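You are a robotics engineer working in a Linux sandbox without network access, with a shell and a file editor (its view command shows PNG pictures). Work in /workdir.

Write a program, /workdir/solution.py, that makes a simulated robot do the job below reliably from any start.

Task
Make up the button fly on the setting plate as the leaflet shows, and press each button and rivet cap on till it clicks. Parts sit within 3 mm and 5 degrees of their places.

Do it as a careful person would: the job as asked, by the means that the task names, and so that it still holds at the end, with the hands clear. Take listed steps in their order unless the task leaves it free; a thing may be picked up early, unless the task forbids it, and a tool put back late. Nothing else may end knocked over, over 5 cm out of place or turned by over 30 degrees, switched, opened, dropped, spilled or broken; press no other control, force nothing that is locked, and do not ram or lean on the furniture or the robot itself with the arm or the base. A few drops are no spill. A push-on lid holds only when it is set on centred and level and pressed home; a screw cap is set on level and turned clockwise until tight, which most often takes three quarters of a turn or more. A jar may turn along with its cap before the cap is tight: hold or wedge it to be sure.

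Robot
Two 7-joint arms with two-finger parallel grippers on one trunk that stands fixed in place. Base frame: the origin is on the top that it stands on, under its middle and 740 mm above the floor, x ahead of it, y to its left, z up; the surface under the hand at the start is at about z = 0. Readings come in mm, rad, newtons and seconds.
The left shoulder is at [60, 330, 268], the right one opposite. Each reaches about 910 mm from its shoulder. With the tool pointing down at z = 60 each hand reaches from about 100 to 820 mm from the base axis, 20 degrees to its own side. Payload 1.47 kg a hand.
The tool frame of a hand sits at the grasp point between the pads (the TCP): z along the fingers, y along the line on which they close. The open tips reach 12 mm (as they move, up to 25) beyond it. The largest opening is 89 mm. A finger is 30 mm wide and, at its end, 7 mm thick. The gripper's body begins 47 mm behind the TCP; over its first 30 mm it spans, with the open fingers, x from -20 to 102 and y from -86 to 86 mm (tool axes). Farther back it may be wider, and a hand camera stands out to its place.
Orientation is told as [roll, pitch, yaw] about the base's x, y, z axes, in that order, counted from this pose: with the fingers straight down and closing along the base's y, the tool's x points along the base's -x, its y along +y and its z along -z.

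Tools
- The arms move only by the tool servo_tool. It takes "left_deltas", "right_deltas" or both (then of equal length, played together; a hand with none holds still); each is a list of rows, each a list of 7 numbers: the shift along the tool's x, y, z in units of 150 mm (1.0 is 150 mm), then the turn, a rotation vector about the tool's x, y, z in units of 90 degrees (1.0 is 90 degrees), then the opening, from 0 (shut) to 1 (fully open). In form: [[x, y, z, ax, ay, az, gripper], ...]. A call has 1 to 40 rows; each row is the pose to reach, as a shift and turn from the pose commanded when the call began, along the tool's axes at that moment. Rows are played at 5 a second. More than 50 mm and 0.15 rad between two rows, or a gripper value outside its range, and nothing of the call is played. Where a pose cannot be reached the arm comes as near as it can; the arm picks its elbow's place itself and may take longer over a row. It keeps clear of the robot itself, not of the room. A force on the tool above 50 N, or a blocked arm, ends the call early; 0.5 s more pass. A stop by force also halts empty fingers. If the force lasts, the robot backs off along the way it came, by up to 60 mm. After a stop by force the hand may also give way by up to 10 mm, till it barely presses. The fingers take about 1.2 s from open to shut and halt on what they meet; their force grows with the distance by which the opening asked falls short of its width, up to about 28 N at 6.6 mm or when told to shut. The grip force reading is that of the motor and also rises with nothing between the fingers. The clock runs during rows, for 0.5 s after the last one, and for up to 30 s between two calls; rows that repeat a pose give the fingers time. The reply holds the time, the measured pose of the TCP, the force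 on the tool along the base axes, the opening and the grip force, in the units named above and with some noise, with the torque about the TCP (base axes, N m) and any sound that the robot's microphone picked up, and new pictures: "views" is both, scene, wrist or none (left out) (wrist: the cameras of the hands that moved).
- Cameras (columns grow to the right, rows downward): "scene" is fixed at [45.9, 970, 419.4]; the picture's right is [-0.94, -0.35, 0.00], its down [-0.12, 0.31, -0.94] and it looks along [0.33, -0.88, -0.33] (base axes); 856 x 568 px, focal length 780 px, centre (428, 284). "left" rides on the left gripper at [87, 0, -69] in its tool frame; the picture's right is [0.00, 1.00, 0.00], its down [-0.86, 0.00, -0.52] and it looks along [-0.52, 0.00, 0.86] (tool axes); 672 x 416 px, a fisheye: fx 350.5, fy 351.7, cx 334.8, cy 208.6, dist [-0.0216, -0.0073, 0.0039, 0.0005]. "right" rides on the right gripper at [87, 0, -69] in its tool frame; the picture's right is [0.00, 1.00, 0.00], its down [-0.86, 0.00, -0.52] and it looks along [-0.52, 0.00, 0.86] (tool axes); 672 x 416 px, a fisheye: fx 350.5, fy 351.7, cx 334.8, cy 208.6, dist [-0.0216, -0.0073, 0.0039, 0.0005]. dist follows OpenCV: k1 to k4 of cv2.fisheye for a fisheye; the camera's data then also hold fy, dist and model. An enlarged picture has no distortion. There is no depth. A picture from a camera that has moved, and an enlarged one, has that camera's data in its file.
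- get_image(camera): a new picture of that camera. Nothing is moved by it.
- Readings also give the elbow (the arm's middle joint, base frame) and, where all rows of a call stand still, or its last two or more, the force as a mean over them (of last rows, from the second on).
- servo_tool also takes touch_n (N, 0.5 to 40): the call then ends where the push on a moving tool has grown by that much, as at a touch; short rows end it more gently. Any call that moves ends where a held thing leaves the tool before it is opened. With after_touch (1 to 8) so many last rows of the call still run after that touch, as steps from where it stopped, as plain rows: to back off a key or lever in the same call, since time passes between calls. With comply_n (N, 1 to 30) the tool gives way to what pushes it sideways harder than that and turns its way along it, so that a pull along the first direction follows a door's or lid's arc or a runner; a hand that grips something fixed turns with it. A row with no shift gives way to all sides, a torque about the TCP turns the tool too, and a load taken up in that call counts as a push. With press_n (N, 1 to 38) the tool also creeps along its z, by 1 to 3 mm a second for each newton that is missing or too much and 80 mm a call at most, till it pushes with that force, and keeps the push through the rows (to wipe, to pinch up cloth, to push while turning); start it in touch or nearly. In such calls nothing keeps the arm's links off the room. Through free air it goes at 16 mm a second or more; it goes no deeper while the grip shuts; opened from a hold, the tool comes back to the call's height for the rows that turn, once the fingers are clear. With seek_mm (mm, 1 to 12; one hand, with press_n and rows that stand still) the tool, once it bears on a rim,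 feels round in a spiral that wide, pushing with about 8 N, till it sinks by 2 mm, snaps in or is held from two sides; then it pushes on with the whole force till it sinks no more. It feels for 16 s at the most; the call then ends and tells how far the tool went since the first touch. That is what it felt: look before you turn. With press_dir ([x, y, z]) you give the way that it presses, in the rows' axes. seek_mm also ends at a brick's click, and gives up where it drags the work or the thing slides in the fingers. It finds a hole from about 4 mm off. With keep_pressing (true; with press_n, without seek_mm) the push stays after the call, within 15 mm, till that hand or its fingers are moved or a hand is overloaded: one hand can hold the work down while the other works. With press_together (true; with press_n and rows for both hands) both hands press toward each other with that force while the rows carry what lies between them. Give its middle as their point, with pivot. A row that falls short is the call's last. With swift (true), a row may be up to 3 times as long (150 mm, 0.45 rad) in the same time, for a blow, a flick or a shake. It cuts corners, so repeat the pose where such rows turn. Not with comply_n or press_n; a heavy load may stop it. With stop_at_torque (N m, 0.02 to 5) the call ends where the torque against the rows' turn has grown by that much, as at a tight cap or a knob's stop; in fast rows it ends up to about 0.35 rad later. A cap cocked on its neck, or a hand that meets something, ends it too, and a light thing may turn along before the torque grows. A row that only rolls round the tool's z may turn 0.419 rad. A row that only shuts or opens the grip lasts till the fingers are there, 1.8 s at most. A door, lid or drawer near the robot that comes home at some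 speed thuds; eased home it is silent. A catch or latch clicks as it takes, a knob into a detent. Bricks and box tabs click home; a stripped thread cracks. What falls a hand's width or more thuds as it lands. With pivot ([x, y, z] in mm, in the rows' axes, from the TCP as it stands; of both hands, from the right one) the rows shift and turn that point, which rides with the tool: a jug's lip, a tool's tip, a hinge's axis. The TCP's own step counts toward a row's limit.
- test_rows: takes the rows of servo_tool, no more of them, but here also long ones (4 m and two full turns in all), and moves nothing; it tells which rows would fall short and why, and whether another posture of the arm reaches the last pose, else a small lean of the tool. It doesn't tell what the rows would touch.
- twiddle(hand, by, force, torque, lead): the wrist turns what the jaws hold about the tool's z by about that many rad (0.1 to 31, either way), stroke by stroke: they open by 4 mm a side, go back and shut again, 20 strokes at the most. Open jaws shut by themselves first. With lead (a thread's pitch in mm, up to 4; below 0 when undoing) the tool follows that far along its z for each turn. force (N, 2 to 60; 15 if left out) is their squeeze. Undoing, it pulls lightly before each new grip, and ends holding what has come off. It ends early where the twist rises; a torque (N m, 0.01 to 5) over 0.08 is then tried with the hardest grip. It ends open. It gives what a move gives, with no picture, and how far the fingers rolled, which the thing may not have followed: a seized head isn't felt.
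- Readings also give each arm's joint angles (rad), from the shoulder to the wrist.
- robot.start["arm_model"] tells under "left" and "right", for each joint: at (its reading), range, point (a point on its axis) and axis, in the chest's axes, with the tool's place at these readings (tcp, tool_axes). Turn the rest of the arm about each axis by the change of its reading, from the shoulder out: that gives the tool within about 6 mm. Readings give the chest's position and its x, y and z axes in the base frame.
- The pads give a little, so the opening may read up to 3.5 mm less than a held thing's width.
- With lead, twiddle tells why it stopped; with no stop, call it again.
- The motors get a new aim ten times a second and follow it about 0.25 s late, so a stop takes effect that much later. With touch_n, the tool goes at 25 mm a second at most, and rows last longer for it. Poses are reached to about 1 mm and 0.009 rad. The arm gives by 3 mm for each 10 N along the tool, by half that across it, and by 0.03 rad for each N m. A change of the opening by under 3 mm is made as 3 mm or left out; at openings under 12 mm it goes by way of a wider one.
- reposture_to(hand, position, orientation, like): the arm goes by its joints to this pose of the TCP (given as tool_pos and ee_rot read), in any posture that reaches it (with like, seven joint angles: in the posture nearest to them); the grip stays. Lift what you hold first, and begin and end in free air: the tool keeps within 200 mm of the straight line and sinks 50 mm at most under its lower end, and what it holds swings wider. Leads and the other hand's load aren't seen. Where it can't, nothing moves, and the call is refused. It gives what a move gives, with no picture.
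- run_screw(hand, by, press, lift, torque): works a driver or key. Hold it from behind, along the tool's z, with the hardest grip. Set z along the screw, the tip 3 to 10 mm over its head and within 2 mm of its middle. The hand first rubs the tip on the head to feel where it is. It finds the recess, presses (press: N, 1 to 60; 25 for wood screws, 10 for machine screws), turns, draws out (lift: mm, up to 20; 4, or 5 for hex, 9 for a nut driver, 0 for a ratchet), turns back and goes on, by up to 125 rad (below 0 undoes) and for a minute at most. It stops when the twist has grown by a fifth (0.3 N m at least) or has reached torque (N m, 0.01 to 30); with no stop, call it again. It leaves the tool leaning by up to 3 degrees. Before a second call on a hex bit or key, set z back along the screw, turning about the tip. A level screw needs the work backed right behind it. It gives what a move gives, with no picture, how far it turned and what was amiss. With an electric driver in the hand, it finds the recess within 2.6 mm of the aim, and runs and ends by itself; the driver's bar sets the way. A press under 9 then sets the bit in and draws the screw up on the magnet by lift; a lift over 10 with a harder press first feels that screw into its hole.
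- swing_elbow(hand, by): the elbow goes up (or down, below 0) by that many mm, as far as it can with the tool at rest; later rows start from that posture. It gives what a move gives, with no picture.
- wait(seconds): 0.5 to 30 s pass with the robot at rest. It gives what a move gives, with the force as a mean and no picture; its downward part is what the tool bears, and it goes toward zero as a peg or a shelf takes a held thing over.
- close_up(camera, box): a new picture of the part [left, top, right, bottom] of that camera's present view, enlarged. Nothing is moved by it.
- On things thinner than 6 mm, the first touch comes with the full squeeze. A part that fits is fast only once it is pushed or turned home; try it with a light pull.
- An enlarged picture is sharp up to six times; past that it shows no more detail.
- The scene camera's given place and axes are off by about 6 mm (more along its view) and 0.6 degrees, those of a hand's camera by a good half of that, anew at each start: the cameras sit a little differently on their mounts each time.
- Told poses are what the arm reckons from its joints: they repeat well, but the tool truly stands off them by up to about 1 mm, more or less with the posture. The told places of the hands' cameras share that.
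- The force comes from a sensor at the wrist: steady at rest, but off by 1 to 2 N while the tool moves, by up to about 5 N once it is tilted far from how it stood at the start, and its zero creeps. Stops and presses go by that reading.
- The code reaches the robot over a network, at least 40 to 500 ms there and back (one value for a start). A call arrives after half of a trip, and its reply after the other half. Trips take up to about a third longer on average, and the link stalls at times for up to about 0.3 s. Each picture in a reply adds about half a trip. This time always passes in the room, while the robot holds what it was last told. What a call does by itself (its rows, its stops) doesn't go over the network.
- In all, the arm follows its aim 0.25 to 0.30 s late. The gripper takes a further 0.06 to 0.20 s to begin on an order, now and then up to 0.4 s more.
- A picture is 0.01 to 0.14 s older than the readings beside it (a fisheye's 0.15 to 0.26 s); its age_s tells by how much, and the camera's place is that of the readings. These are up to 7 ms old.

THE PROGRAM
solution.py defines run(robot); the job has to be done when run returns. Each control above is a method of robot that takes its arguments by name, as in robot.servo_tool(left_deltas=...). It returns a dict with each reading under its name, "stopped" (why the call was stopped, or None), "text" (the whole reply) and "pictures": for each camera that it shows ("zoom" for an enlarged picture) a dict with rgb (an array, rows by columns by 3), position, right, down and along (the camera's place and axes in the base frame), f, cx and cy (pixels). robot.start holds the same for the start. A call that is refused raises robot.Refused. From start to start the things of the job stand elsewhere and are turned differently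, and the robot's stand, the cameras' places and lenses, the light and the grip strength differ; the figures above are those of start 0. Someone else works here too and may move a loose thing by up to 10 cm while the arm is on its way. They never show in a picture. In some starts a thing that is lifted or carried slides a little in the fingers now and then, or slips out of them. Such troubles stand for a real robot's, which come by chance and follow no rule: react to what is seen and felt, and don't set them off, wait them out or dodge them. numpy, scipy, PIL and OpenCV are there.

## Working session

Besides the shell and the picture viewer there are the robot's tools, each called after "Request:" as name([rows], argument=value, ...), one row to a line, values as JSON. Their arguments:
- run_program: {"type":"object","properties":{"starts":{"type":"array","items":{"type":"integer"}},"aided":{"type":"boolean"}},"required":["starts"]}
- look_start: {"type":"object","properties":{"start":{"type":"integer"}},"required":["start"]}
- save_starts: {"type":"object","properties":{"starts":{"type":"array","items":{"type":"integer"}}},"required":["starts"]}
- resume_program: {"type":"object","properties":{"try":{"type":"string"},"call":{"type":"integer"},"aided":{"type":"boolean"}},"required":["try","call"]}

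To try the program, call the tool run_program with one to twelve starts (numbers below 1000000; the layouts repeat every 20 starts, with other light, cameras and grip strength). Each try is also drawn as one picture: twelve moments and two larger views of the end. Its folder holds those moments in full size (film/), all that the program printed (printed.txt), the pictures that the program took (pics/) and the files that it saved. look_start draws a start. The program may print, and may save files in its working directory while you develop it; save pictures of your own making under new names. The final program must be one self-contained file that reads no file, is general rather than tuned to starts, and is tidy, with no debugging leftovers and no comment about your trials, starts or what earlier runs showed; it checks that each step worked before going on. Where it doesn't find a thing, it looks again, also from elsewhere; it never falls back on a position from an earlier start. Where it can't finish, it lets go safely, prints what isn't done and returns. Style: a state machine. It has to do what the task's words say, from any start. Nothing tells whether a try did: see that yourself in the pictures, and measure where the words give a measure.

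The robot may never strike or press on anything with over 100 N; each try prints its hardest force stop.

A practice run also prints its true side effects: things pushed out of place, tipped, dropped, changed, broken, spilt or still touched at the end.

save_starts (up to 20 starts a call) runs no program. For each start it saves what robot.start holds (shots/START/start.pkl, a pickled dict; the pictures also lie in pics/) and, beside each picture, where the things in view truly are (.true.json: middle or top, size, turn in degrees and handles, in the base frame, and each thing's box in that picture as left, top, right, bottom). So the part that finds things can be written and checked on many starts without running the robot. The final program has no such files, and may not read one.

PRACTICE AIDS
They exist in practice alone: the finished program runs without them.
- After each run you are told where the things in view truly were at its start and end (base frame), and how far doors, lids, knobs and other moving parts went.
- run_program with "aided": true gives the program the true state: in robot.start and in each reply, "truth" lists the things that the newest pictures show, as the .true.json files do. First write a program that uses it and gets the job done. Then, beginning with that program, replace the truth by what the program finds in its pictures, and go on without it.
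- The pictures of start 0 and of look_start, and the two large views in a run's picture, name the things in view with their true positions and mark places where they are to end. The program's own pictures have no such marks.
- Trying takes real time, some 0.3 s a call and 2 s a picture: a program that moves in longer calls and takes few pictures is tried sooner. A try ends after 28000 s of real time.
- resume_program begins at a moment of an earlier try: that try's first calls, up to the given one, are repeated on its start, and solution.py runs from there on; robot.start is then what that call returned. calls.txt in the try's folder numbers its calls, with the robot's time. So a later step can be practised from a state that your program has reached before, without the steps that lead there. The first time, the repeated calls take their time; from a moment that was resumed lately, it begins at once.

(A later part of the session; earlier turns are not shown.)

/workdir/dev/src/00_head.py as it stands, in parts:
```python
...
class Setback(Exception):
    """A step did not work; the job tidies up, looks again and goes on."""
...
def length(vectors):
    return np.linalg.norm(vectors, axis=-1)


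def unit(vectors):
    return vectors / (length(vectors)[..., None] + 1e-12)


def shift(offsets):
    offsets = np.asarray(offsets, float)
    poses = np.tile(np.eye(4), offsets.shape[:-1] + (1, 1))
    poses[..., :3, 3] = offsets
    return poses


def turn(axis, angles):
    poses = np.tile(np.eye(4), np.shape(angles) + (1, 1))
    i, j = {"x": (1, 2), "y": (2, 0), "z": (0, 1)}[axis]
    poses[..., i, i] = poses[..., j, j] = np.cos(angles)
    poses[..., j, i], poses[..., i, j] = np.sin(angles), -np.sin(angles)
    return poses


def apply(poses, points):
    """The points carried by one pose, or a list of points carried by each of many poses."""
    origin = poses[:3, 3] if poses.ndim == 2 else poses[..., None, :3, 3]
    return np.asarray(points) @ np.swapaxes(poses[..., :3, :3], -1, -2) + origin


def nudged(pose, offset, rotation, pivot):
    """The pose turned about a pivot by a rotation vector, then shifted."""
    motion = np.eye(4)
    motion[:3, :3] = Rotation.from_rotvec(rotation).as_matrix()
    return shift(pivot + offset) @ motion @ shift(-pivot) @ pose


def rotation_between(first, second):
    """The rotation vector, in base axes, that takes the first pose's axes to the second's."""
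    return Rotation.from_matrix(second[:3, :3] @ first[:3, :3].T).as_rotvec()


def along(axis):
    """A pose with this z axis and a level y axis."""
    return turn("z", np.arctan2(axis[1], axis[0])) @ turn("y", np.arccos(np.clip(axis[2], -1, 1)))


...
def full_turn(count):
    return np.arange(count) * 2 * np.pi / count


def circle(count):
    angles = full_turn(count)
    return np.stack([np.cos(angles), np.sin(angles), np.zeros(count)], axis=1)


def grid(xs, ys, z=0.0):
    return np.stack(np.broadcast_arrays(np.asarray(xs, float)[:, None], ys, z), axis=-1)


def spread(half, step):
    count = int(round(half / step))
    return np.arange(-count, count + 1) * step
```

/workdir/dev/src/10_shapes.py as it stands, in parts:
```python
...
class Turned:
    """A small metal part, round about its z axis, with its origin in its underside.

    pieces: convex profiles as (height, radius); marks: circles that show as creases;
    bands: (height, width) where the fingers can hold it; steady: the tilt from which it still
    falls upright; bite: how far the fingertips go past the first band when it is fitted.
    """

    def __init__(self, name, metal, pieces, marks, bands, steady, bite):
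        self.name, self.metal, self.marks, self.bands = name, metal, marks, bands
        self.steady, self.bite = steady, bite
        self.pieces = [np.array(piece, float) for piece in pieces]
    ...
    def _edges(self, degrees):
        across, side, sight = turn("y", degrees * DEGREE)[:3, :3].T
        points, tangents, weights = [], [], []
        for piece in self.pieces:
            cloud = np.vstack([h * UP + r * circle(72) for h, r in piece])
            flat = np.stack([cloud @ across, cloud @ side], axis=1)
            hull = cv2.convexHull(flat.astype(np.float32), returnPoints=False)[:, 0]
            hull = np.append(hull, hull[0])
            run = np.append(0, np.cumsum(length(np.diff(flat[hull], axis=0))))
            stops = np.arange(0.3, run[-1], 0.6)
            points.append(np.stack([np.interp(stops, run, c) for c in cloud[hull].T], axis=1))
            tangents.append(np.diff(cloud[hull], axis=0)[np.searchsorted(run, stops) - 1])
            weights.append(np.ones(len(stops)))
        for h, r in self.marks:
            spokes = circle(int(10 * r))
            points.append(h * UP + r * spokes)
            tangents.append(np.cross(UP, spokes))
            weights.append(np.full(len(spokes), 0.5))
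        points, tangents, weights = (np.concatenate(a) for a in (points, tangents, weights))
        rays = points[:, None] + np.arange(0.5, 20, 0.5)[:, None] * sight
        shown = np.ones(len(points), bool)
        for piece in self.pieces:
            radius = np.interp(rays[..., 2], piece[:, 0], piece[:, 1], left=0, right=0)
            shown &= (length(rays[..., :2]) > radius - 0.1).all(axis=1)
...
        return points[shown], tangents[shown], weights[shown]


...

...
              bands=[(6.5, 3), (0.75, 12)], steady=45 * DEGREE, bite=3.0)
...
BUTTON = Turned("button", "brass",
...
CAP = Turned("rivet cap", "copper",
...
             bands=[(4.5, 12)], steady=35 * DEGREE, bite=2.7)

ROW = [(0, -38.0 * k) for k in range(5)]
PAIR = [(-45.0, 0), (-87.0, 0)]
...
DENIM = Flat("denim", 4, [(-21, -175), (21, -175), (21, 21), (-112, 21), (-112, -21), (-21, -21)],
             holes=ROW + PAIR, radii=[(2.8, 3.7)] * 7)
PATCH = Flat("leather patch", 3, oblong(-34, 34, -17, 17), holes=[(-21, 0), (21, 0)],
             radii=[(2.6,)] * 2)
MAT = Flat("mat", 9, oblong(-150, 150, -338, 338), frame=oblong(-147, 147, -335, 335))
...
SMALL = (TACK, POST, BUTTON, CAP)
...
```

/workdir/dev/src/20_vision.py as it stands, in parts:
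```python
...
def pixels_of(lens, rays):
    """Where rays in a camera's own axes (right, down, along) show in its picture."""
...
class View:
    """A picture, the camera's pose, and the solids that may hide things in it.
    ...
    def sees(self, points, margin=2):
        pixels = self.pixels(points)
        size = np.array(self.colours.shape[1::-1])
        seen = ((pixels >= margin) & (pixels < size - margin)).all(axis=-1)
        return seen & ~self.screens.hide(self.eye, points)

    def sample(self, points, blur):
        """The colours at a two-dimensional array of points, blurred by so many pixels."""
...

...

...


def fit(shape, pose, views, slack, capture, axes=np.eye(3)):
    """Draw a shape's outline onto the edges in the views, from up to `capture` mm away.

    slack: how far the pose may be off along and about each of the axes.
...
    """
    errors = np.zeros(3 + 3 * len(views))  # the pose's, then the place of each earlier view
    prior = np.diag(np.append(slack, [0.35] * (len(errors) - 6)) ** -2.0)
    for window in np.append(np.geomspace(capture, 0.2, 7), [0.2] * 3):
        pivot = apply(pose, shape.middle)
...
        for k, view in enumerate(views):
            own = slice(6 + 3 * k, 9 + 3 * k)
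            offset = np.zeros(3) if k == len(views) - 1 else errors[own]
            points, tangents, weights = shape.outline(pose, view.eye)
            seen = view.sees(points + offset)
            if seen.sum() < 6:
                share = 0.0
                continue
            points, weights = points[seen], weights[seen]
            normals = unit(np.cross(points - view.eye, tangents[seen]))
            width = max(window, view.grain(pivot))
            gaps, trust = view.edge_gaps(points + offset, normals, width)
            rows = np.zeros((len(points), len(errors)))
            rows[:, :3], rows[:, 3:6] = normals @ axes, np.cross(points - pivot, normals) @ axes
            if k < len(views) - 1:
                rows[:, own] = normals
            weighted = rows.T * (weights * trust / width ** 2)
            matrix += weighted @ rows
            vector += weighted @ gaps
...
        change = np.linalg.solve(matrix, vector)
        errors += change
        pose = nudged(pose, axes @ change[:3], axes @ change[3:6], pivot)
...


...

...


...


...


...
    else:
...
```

View /workdir/dev/m1.png

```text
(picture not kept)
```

```bash
cd /workdir && python - <<'E'
s=open('dev/src/10_shapes.py').read()
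a=s.index("        for h, r in self.marks:"); b=s.index("        points, tangents, weights = (np.concatenate")
s=s[:a]+'''        for h, r in self.marks:
            spokes = circle(int(10 * r))
            points.append(h * UP + r * spokes)
            tangents.append(np.cross(UP, spokes))
            weights.append(np.full(len(spokes), 0.5))
'''+s[b:]
s=s.replace('''        return points[shown], tangents[shown], weights[shown]
''','''        doubled = length(np.cross(points[:, None] - points, sight)) < 0.35
        shown &= ~(np.tril(doubled, -1) & shown).any(axis=1)
        return points[shown], tangents[shown], weights[shown]
''').replace("marks: circles on its end faces;","marks: circles that show as creases;")
a=s.index('TACK = Turned'); b=s.index('ROW = ')
s=s[:a]+'''TACK = Turned("tack", "steel", [[(0, 6), (1.5, 6)], [(1.5, 1.5), (9.3, 1.5), (12, 0.35)]],
              marks=[(0, 6), (1.5, 6)],
              bands=[(6.5, 3), (0.75, 12)], steady=45 * DEGREE, bite=3.0)
POST = Turned("rivet post", "copper", [[(0, 5), (1.5, 5)], [(1.5, 1.5), (11.2, 1.5), (14, 0.3)]],
              marks=[(0, 5), (1.5, 5)],
              bands=[(6.5, 3), (0.75, 10)], steady=35 * DEGREE, bite=3.0)
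BUTTON = Turned("button", "brass",
                [[(0, 4.75), (6, 4.75)], [(6, 8.2), (7.2, 9.5), (10, 9.5), (10.6, 8.7)]],
                marks=[(0, 4.75), (0, 2.7), (10, 9.5), (10.6, 8.7), (10.6, 7.45), (10.6, 2.8)],
                bands=[(8.5, 19), (0.6, 9.5)], steady=18 * DEGREE, bite=4.5)
CAP = Turned("rivet cap", "copper",
             [[(0, 5.9), (3, 5.55)], [(3, 5.55), (3.4, 6), (6.2, 6), (7, 5.2)]],
             marks=[(0, 5.9), (0, 2.7), (6.2, 6), (7, 5.2), (7, 3.95), (7, 2.75)],
             bands=[(4.5, 12)], steady=35 * DEGREE, bite=2.7)

'''+s[b:]
open('dev/src/10_shapes.py','w').write(s)

s=open('dev/src/20_vision.py').read()
s=s.replace('''def fit(shape, pose, views, slack, capture, axes=np.eye(3)):''','''class Match:
    """A fitted pose, the share of the outline found in the last view, and the weight of all
    the outline that was found less that of the outline that was missed."""

    def __init__(self, shape, pose, share, evidence):
        self.shape, self.pose, self.share, self.evidence = shape, pose, share, evidence


def fit(shape, pose, views, slack, capture, axes=np.eye(3)):''')
s=s.replace('''    Gives the pose as the last view has it, and for each view the share of the outline found.
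''','''    The pose that it gives is the one that the last view shows.
''')
s=s.replace('''    scores = np.zeros(len(views))
    for window''','''    for window''').replace('''        matrix, vector = prior.copy(), -prior @ errors
''','''        matrix, vector, evidence = prior.copy(), -prior @ errors, 0.0
''').replace("scores[k] = 0\n","share = 0.0\n").replace('''            scores[k] = weights @ trust / weights.sum()
''','''            share = weights @ trust / weights.sum()
            evidence += weights @ (trust - 0.4) / len(views)
''').replace("    return pose, scores\n","    return Match(shape, pose, share, evidence)\n")
s+='''def line_kernel(angle, size):
    kernel = np.zeros((size, size), np.uint8)
    reach = np.rint(size // 2 * np.array([np.cos(angle), np.sin(angle)])).astype(int)
    return cv2.line(kernel, (size // 2 - reach).tolist(), (size // 2 + reach).tolist(), 1)


def find_spots(view, points):
    """Small compact marks on a 1 mm grid of points, as (strength, point), strongest first."""
    colours = view.sample(points, 0.9)
    kernels = [line_kernel(angle, 31) for angle in full_turn(12) / 2]
    standing_out = np.zeros_like(colours)
    for signed in (colours, -colours):
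        ground = np.max([cv2.morphologyEx(signed, cv2.MORPH_OPEN, k) for k in kernels], axis=0)
        standing_out += signed - ground
    strength = cv2.GaussianBlur(length(standing_out), (0, 0), 3)
    strength -= cv2.GaussianBlur(np.minimum(strength, 2 * np.median(strength)), (0, 0), 15)
    peaks = (strength == cv2.dilate(strength, np.ones((19, 19)))) & (strength > 0.025)
    seen = view.sees(points[peaks], margin=12)
    return sorted(zip(strength[peaks][seen], points[peaks][seen]), key=lambda spot: -spot[0])


def metal_at(view, point):
    """What a small part at this point is made of, by its colour against its surroundings."""
    offsets = grid(spread(24, 0.5), spread(24, 0.5))
    colours = view.sample(point + offsets, 1.5)
    colours -= np.median(colours[length(offsets) > 14], axis=0)
    _, red, yellow = colours[length(offsets) < 8].T
    if np.mean((yellow > 0.5) & (yellow > 1.8 * red)) > 0.25:
        return "brass"
    return "copper" if np.mean((red > 0.4) & (red > yellow)) > 0.06 else "steel"


def find_swatches(view, points, shape):
    """The middles of the areas, on a 1 mm grid, that have the denim's or the patch's colour."""
    colours = view.sample(points, 1.5)
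    light, red, yellow = (colours - np.median(view.colours[::4, ::4], axis=(0, 1))).transpose(2, 0, 1)
    if shape is DENIM:
        mask = (yellow < -0.3) & (light < -0.3)
    else:
        mask = (red > 0.28) & (red > 0.7 * yellow)
    mask = cv2.morphologyEx(mask.astype(np.uint8), cv2.MORPH_CLOSE, np.ones((9, 9)))
    mask = cv2.morphologyEx(mask, cv2.MORPH_OPEN, np.ones((19, 19)))
    count, labels = cv2.connectedComponents(mask)
    middles = [points[labels == label].mean(axis=0) for label in range(1, count)]
    return [middle for middle in middles if view.sees(middle + 12 * UP, margin=12)]


'''
open('dev/src/20_vision.py','w').write(s)
E
cat > dev/src/30_bench.py <<'E'
# --------------------------------------------------------------------------------------------
# What stands where
# --------------------------------------------------------------------------------------------

class Block:
    """A box between two corners of a frame, with its upright edges rounded."""

    def __init__(self, frame, low, high, rounding=0.0):
        low, high = np.array(low, float), np.array(high, float)
        self.to_own = inverse(frame @ shift((low + high) / 2))
        self.half, self.rounding = (high - low) / 2, rounding

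    def distance(self, points):
        beyond = abs(apply(self.to_own, points)) - self.half
        x, y, z = beyond[..., 0] + self.rounding, beyond[..., 1] + self.rounding, beyond[..., 2]
        return self._joined(self._joined(x, y) - self.rounding, z)

    @staticmethod
    def _joined(a, b):
        return np.where((a > 0) & (b > 0), np.sqrt(a * a + b * b), np.maximum(a, b))

    def hides(self, eye, points):
        start = apply(self.to_own, points)
        way = apply(self.to_own, eye) - start + 1e-9
        first, second = (-self.half - start) / way, (self.half - start) / way
        enter, leave = np.minimum(first, second).max(axis=-1), np.maximum(first, second).min(axis=-1)
        return (enter < leave) & (leave > 0) & (enter < 1)


def pillar(frame, radius, bottom, top):
    return Block(frame, (-radius, -radius, bottom), (radius, radius, top), radius)


class Solids:
    def __init__(self, blocks):
        self.blocks = list(blocks)

    def distance(self, points):
        return functools.reduce(np.minimum, (block.distance(points) for block in self.blocks))

    def hide(self, eye, points):
        points = points + 1.5 * unit(eye - points)
        return np.any([block.hides(eye, points) for block in self.blocks], axis=0)

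    def near(self, point, reach):
        return Solids(block for block in self.blocks if block.distance(point) < reach)


class Part:
    """A thing of the job: its pose, the views that it rests on, and how often it gave trouble."""

    def __init__(self, shape, pose, views=()):
        self.shape, self.pose, self.views, self.troubles = shape, pose, list(views), 0

    @property
    def middle(self):
        return apply(self.pose, self.shape.middle)

    def blocks(self):
        if self.shape is DENIM:
            return [Block(self.pose, (-21, -175, -4), (21, 21, 0)),
                    Block(self.pose, (-112, -21, -4), (21, 21, 0))]
        if self.shape in SMALL:
            return [pillar(self.pose, piece[:, 1].max(), piece[0, 0], piece[-1, 0])
                    for piece in self.shape.pieces]
        return [Block(self.pose, self.shape.low, self.shape.high)]


# The wooden rests on which the denim and the patch are laid out, as x and y spans under them.
RESTS = {DENIM: [(-27, 27, -92, -84), (-15, -7, -27, 27), (-84, -76, -27, 27)],
         PATCH: [(-18, -11, -24, 24), (11, 18, -24, 24)]}
FAR = 2000.0


class Bench:
    """The table, the robot's stand, and everything that has been found on the table."""

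    def __init__(self, shoulders):
        base = np.eye(4)
        self.fixed = [Block(base, (-FAR, -FAR, -FAR), (FAR, FAR, 0)),
                      pillar(base, 20, 0, FAR), pillar(base, 48, 0, 60),
                      Block(base, (-110, -32, 45), (88, 32, 105))]
        for x, y, z in shoulders:
            self.fixed += [pillar(shift((x, y, 0)), 66, 0, 14), pillar(shift((x, y, 0)), 48, 0, z)]
        # The arms keep within these bounds, where the room's walls may stand.
        self.bounds = [Block(base, (-FAR, -FAR, 0), (FAR, shoulders[:, 1].min() - 160, FAR)),
                       Block(base, (700, -FAR, 0), (FAR, FAR, FAR))]
        self.plate = self.mat = self.leaflet = None
        self.rests, self.loose, self.fitted = [], [], []

    def furniture(self):
        found = [thing for thing in (self.plate, self.mat, self.leaflet) if thing]
        return self.fixed + self.rests + [block for thing in found for block in thing.blocks()]

    def blocks(self, without=None):
        parts = [part for part in self.loose + self.fitted if part is not without]
        return self.furniture() + self.bounds + [b for part in parts for b in part.blocks()]

    def supports(self):
        """All that a small part can lie on."""
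        flat = [part for part in self.loose + self.fitted if part.shape not in SMALL]
        return Solids(self.furniture() + [block for part in flat for block in part.blocks()])

    def level_at(self, points):
        """The height of the surface at these points."""
        heights = np.arange(0, 30.5, 0.5)
        column = np.asarray(points)[..., None, :] * (1, 1, 0) + (heights[:, None] - 0.25) * UP
        return ((self.supports().distance(column) < 0) * heights).max(axis=-1)

    def add(self, part):
        self.loose.append(part)
        if part.shape in RESTS and part.middle[2] - part.shape.thickness > MAT.thickness + 6:
            self.rests += [Block(part.pose, (x0, y0, -20), (x1, y1, -part.shape.thickness))
                           for x0, x1, y0, y1 in RESTS[part.shape]]


E
cat > dev/src/40_arm.py <<'E'
# --------------------------------------------------------------------------------------------
# The arms
# --------------------------------------------------------------------------------------------

FULL_OPENING = 89.0
FINGER_HALF = 15.0
FINGER_THICKNESS = 7.0


def finger_reach(opening):
    """How far the fingertips stand out beyond the TCP; they swing on 55 mm links."""
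    return np.sqrt(55.0 ** 2 - (opening / 2 - 8.5) ** 2) - 29.6


def finger_points(shut, opening):
    """Points, in the tool frame, on the space that the fingertips sweep between two openings."""
    outline = ([(x, 0) for x in np.linspace(-FINGER_HALF, FINGER_HALF, 11)]
               + [(x, back) for x in (-FINGER_HALF, 0, FINGER_HALF) for back in (2, 4.5, 7, 10, 15)])
    faces = [(shut / 2, shut), ((shut + opening) / 4 + FINGER_THICKNESS / 2, shut),
             (opening / 2 + FINGER_THICKNESS, opening)]
    return np.array([(x, side * y, finger_reach(width) - back)
                     for x, back in outline for y, width in faces for side in (-1, 1)])


def hand_balls(opening):
    """Centres and radii, in the tool frame, of balls that cover the hand above its fingertips."""
    tip, gap = finger_reach(opening), opening / 2
    half = [(8, gap + 7, tip - 25, 8), (-8, gap + 7, tip - 25, 8), (8, gap + 9, tip - 41, 9),
            (-8, gap + 9, tip - 41, 9), (0, gap + 22, tip - 62, 19), (0, 30, -75, 26),
            (0, 16, -108, 39)]
    balls = np.array([(x, side * y, z, r) for x, y, z, r in half for side in (-1, 1)]
                     + [(92, 0, -78, 20), (65, 0, -110, 16)])
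    return balls[:, :3], balls[:, 3]


def hand_screens(pose, opening):
    """The blocks with which the hand hides things from its own camera."""
    tip, gap = finger_reach(opening), opening / 2 - 0.25
    sizes = [(FINGER_HALF + 0.4, 8, 0.4), (FINGER_HALF + 1, 15, -16), (22, 50, -46)]
    return [Block(pose @ turn("z", side), (-x, gap, -200), (x, gap + thickness, tip + end))
            for x, thickness, end in sizes for side in (0, np.pi)]


class Chain:
    """An arm's joints and links. It solves for postures with the elbow upright."""

    RADII = np.array([54, 52, 50, 52, 54, 54, 48, 50, 46, 38, 44, 44, 46, 42, 41])
    UPPER_ARM, WRIST = slice(0, 4), slice(12, None)

    def __init__(self, model, chest):
        self.at, self.limits = np.array(model["at"]), np.array(model["range"])
        self.points = apply(chest, model["point"])
        self.axes = unit(np.array(model["axis"]) @ chest[:3, :3].T)
        self.tool = shift(model["tcp"])
        self.tool[:3, :3] = np.array(model["tool_axes"]).T
        self.tool = chest @ self.tool
        self.shoulder = self.points[1]

    def forward(self, joints):
        """For rows of joint angles: the tool's poses, and a point and the axis of each joint."""
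        carried = np.tile(np.eye(4), (len(joints), 1, 1))
        points, axes = [], []
        for angles, point, axis in zip((joints - self.at).T, self.points, self.axes):
            points.append(carried[:, :3, :3] @ point + carried[:, :3, 3])
            axes.append(carried[:, :3, :3] @ axis)
            frame = shift(point) @ along(axis)
            carried = carried @ frame @ turn("z", angles) @ inverse(frame)
        return carried @ self.tool, np.stack(points, axis=1), np.stack(axes, axis=1)

    def solve(self, goals):
        """Joint angles for these tool poses, and whether each is within the arm's range."""
        way = goals[:, :3, 3] - 150 * goals[:, :3, 2] - self.shoulder
        joints = np.tile([0, 0.2, 0, 2.1, 0, 0.85, 0], (len(goals), 1))
        joints[:, 0] = np.arctan2(way[:, 1], way[:, 0]) * np.sign(self.axes[0, 2])
        used = [0, 1, 3, 4, 5]
        for _ in range(16):
            tools, points, axes = self.forward(joints)
            tcp, pointing = tools[:, None, :3, 3], tools[:, None, :3, 2]
            rates = np.concatenate([np.cross(axes, tcp - points) / 300, np.cross(axes, pointing)],
                                   axis=2)[:, used]
            error = np.hstack([(goals - tools)[:, :3, 3] / 300, (goals - tools)[:, :3, 2]])
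            change = np.linalg.solve(rates @ rates.transpose(0, 2, 1) + 1e-3 * np.eye(5),
                                     rates @ error[..., None])[..., 0]
            joints[:, used] += change / np.maximum(1, 2.5 * abs(change).max(axis=1))[:, None]
        wanted = (tools[:, :3, :2] * goals[:, :3, :1]).sum(axis=1)
        roll_sense = np.sign(self.axes[6] @ self.tool[:3, 2])
        joints[:, 6] = np.arctan2(wanted[:, 1], wanted[:, 0]) * roll_sense
        within = (joints > self.limits[:, 0] + 0.14) & (joints < self.limits[:, 1] - 0.14)
        return joints, within.all(axis=1) & (length(error) < 0.004) & (joints[:, 3] > 0.7)

    def balls(self, joints):
        """The tool's poses, and the centres of balls (RADII) that cover the links."""
        tools, points, axes = self.forward(joints)
        shoulder, top, elbow, wrist, flange = (points[:, k] for k in (1, 2, 3, 4, 6))
        out = axes * np.sign(self.shoulder[1])  # the housings bulge to the side
        upper, tool = unit(top - shoulder), tools[:, :3, 2]
        fore = axes[:, 4] * np.sign((axes[:, 4] * (wrist - elbow)).sum(axis=1))[:, None]
        return tools, np.stack([
            shoulder, shoulder - 75 * out[:, 1], shoulder + 90 * upper - 65 * out[:, 1],
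            shoulder + 180 * upper, elbow, elbow + 80 * out[:, 3],
            wrist - 250 * fore + 65 * out[:, 3], wrist - 180 * fore,
            wrist - 120 * fore + 20 * out[:, 5], wrist - 60 * fore + 65 * out[:, 5],
            wrist + 60 * out[:, 5], wrist, flange - 105 * tool, flange - 50 * tool, flange], axis=1)


def told_camera(picture):
    pose = shift(picture["position"])
    axes = np.array([picture["right"], picture["down"], picture["along"]]).T
    pose[:3, :3] = Rotation.from_matrix(axes).as_matrix()
    return pose


class Arm:
    """One arm: its readings, its moves and its camera.

    `aim` is the best guess of the pose last commanded, from which rows are counted.
    `bias` carries the arm's own readings into the frame that both arms share.
    """

    def __init__(self, robot, side):
        self.robot, self.side = robot, side
        chest = shift(robot.start["chest position"])
        chest[:3, :3] = np.array(robot.start["chest axes"]).T
        self.chain = Chain(robot.start["arm_model"][side], chest)
        self.bias, self.load = np.zeros(3), np.zeros((0, 3))
        self.clicked = self.parked = False
        self._read(robot.start)
        self.aim, self.opening = self.pose, min(self.width, FULL_OPENING)
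        self.lens = robot.start["pictures"][side]
        self.mount = self.told_mount = inverse(self.pose) @ told_camera(self.lens)

    def _read(self, reply):
        def reading(name):
            return np.array(reply[f"{self.side}_{name}"], float)

        self.pose = shift(reading("tool_pos") + self.bias)
        self.pose[:3, :3] = Rotation.from_euler("xyz", reading("ee_rot")).as_matrix() @ DOWN[:3, :3]
        self.joints, self.force = reading("joint angles"), reading("contact_force")
        self.width = float(reading("width"))
        sounds = " ".join(line for line in reply["text"].splitlines() if "heard" in line)
        self.clicked = self.clicked or "snap" in sounds or "click" in sounds

    def _call(self, control, **arguments):
        try:
            return getattr(self.robot, control)(**arguments)
        except self.robot.Refused as refusal:
            raise Setback(f"{control} was refused: {refusal}") from refusal

    def move(self, *legs, opening=None, hold=0, touch=None, loaded=False):
        """Go straight through the legs, each (pose, mm a row). Tells whether a touch ended it."""
        self.opening = self.opening if opening is None else opening
        poses, start = [], self.aim
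        for goal, step in legs:
            way, rotation = (goal - start)[:3, 3], rotation_between(start, goal)
            count = int(np.ceil(max(length(way) / step, length(rotation) / 0.1, 1)))
            poses += [nudged(start, way * k / count, rotation * k / count, start[:3, 3])
                      for k in range(1, count + 1)]
            start = goal
        rows = [np.r_[relative[:3, 3] / 150, rotation_between(np.eye(4), relative) / (np.pi / 2),
                      self.opening / FULL_OPENING].tolist()
                for relative in inverse(self.aim) @ np.array(poses + [start] * hold or [start])]
        reply = self._call("servo_tool", **{f"{self.side}_deltas": rows},
                           **({"touch_n": touch} if touch else {}))
        self._read(reply)
        stopped = reply["stopped"] or ""
        miss = (self.pose - start)[:3, 3]
        if stopped or (length(miss) > 4 and not loaded):
            self.aim = self.pose
            if touch and "as much as was asked" in stopped:
                return True
            raise Setback(stopped or f"the {self.side} hand fell short")
        trust = 0.0 if loaded else 0.3
        self.aim = nudged(start, trust * miss, trust * rotation_between(start, self.pose), start[:3, 3])
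        return False

    def swing(self, goal, joints):
        """Go by the joints to this pose, in the posture given."""
        angles = Rotation.from_matrix((goal @ DOWN)[:3, :3]).as_euler("xyz")
        self.parked = False
        reply = self._call("reposture_to", hand=self.side, like=joints.tolist(),
                           position=(goal[:3, 3] - self.bias).tolist(), orientation=angles.tolist())
        self._read(reply)
        self.aim = goal
        if reply["stopped"] or length((self.pose - goal)[:3, 3]) > 5:
            self.aim = self.pose
            raise Setback(reply["stopped"] or f"the {self.side} arm fell short")

    def rest(self):
        """Let the arm come to rest, and read it again."""
        self._read(self._call("wait", seconds=0.5))

    def shot(self, points=None, margin=0.0):
        """A picture, whole or enlarged round the points, with the tool's pose as it was read."""
        if points is None:
            picture = self._call("get_image", camera=self.side)["pictures"][self.side]
        else:
            rays = apply(inverse(self.pose @ self.mount), np.reshape(points, (-1, 3)))
            pixels = pixels_of(self.lens, rays)
            pad = 1.1 * margin * self.lens["f"] / length(rays).min()
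            size = np.array(self.lens["rgb"].shape[1::-1])
            span = np.clip(np.ptp(pixels, axis=0) + 2 * pad, 112, size)
            corner = np.clip((pixels.min(axis=0) + pixels.max(axis=0) - span) / 2, 0, size - span)
            box = np.r_[corner, corner + span].astype(int).tolist()
            picture = self._call("close_up", camera=self.side, box=box)["pictures"]["zoom"]
        tool = told_camera(picture) @ inverse(self.told_mount)  # finer than the angles read
        tool[:3, 3] = self.pose[:3, 3] - self.bias
        self.pose = shift(self.bias) @ tool
        return picture, tool, self.width

    def view(self, shot, screens):
        picture, tool, width = shot
        tool = shift(self.bias) @ tool
        return View(picture, tool @ self.mount, Solids(screens + hand_screens(tool, width)))


E
grep -n "heard" runs/005_start2/printed.txt | head; grep -n -A12 "BUTTON [013]" runs/005_start2/printed.txt | cut -c1-230 | grep -v "^--" | tail -42
```

```text
141:    ['heard: snap']
162:    ['heard: snap']
125:BUTTON 0
126-right go [260.   0.  80.] err [ 0.4 -0.2 -0.3] [ 0.002 -0.002  0.002] F [0.1, -0.2, 0.3] w 31.2 0.0  245.2
127-right go [260.    0.   38.4] err [ 0.  -0.5 -0.5] [ 0.002 -0.002  0.   ] F [0.3, 0.0, 0.2] w 31.2 0.1  246.7
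128-right go [260.    0.4  38.8] err [ 0.9 -0.4  0.6] [ 0.003 -0.002  0.   ] F [0.0, 0.0, 0.1] w 31.2 0.0  247.9
129-right go [259.3   0.4  38. ] err [0.32 0.1  0.1 ] [ 0.002 -0.002  0.002] F [0.0, 0.1, 0.1] w 31.2 0.0  249.1
130-right go [259.6   0.   38.2] err [ 0.4  -0.5  -0.24] [ 0.003 -0.002  0.   ] F [0.1, 0.1, 0.2] w 31.2 0.0  250.3
131-right go [259.6   0.4  38.6] err [ 0.4  -0.8  -0.56] [ 0.003 -0.002  0.002] F [0.2, 0.2, 0.2] w 31.2 0.1  251.5
132-  exact [ 0.  -0.4 -0.4]
133-right go [259.6   0.4  38.6] err [ 1.1  -0.7  -0.66] [ 0.003 -0.002  0.002] F [0.3, -0.2, 0.1] w 18.7 28.1  253.3
134-right go [260.   0.  80.] err [ 0.6 -0.2 -0.5] [ 0.003 -0.002  0.   ] F [0.1, 0.3, -0.1] w 18.7 27.8  255.4
135-right go [315.3 230.1  80. ] err [ 0.4  0.  -0.6] [ 0.002 -0.002  0.002] F [0.2, 0.0, -0.1] w 18.7 27.8  257.6
136-right go [315.3 230.1  66. ] err [-0.2  0.1  0.3] [ 0.003 -0.004  0.002] F [0.2, 0.1, 0.1] w 18.7 27.8  258.9
137-  exact [-0.2  0.1  0.3]
146:BUTTON 1
147-right go [324. -98.  80.] err [0.7 0.1 0.6] [0.002 0.003 0.002] F [0.1, 0.1, 0.2] w 29.6 0.1  284.0
148-right go [324.  -98.   38.4] err [ 1.   0.1 -0.1] [0.    0.005 0.   ] F [0.2, 0.1, 0.2] w 29.6 0.0  285.3
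149-right go [323.2 -98.1  38.5] err [ 0.5  -0.22  0.02] [ 0.002  0.003 -0.   ] F [0.0, 0.0, 0.0] w 29.6 0.0  286.6
150-right go [323.4 -97.8  38.4] err [ 0.36 -0.46  0.1 ] [ 0.002  0.003 -0.   ] F [0.1, 0.0, -0.1] w 29.6 0.1  287.9
151-right go [323.6 -97.6  38.3] err [ 1.2  -0.4   0.18] [ 0.002  0.003 -0.   ] F [0.0, 0.1, 0.2] w 29.6 0.1  289.1
152-right go [323.  -97.6  38.2] err [0.34 0.2  0.16] [ 0.002  0.003 -0.   ] F [-0.1, 0.2, 0.2] w 29.6 0.2  290.4
153-  exact [-0.7  0.6  0. ]
154-right go [323.  -97.6  38.2] err [0.44 0.1  0.26] [ 0.002  0.003 -0.   ] F [-0.1, 0.1, 0.2] w 18.7 27.2  292.2
155-right go [324. -98.  80.] err [0.7 0.4 0.6] [0.002 0.003 0.002] F [0.0, 0.2, 0.0] w 18.7 27.8  294.2
156-right go [315.3 193.3  80. ] err [0.8 0.  0.3] [0.    0.003 0.   ] F [0.1, 0.0, 0.1] w 18.7 28.2  297.0
157-right go [315.3 193.3  66. ] err [-0.2 -0.1  0.7] [0.002 0.003 0.002] F [0.1, 0.0, 0.0] w 18.7 27.4  298.2
158-  exact [-0.2 -0.1  0.7]
194:BUTTON 3
195-right go [ 361. -171.   80.] err [-0.2 -0.3 -1.8] [ 0.005 -0.004  0.001] F [0.1, 0.2, -0.3] w 23.9 0.0  370.3
196-    ['stops so far: 1, the hardest at 50 N']
197-right go [ 361.  -171.    36.2] err [-0.5 -0.1 -2. ] [ 0.005 -0.002 -0.001] F [0.1, 0.1, 0.4] w 23.9 0.0  371.8
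198-    ['stops so far: 1, the hardest at 50 N']
199-right go [ 361.4 -170.9   37.8] err [ 0.3  -0.08 -1.6 ] [ 0.005 -0.004 -0.001] F [0.1, 0.1, 0.3] w 23.9 0.1  373.0
200-    ['stops so far: 1, the hardest at 50 N']
201-right go [ 360.8 -170.9   37.8] err [ 0.46 -0.18 -1.8 ] [ 0.005 -0.004 -0.001] F [0.2, 0.2, 0.0] w 23.9 0.0  374.3
202-    ['stops so far: 1, the hardest at 50 N']
203-right go [ 360.6 -170.8   38. ] err [ 0.8  -0.26 -1.96] [ 0.005 -0.004 -0.001] F [0.1, 0.1, 0.0] w 23.9 0.0  375.4
204-    ['stops so far: 1, the hardest at 50 N']
205-right go [ 360.3 -170.8   38.1] err [ 1.12 -0.34 -2.12] [ 0.005 -0.004 -0.001] F [0.1, 0.1, 0.1] w 23.9 0.0  376.7
206-    ['stops so far: 1, the hardest at 50 N']
```

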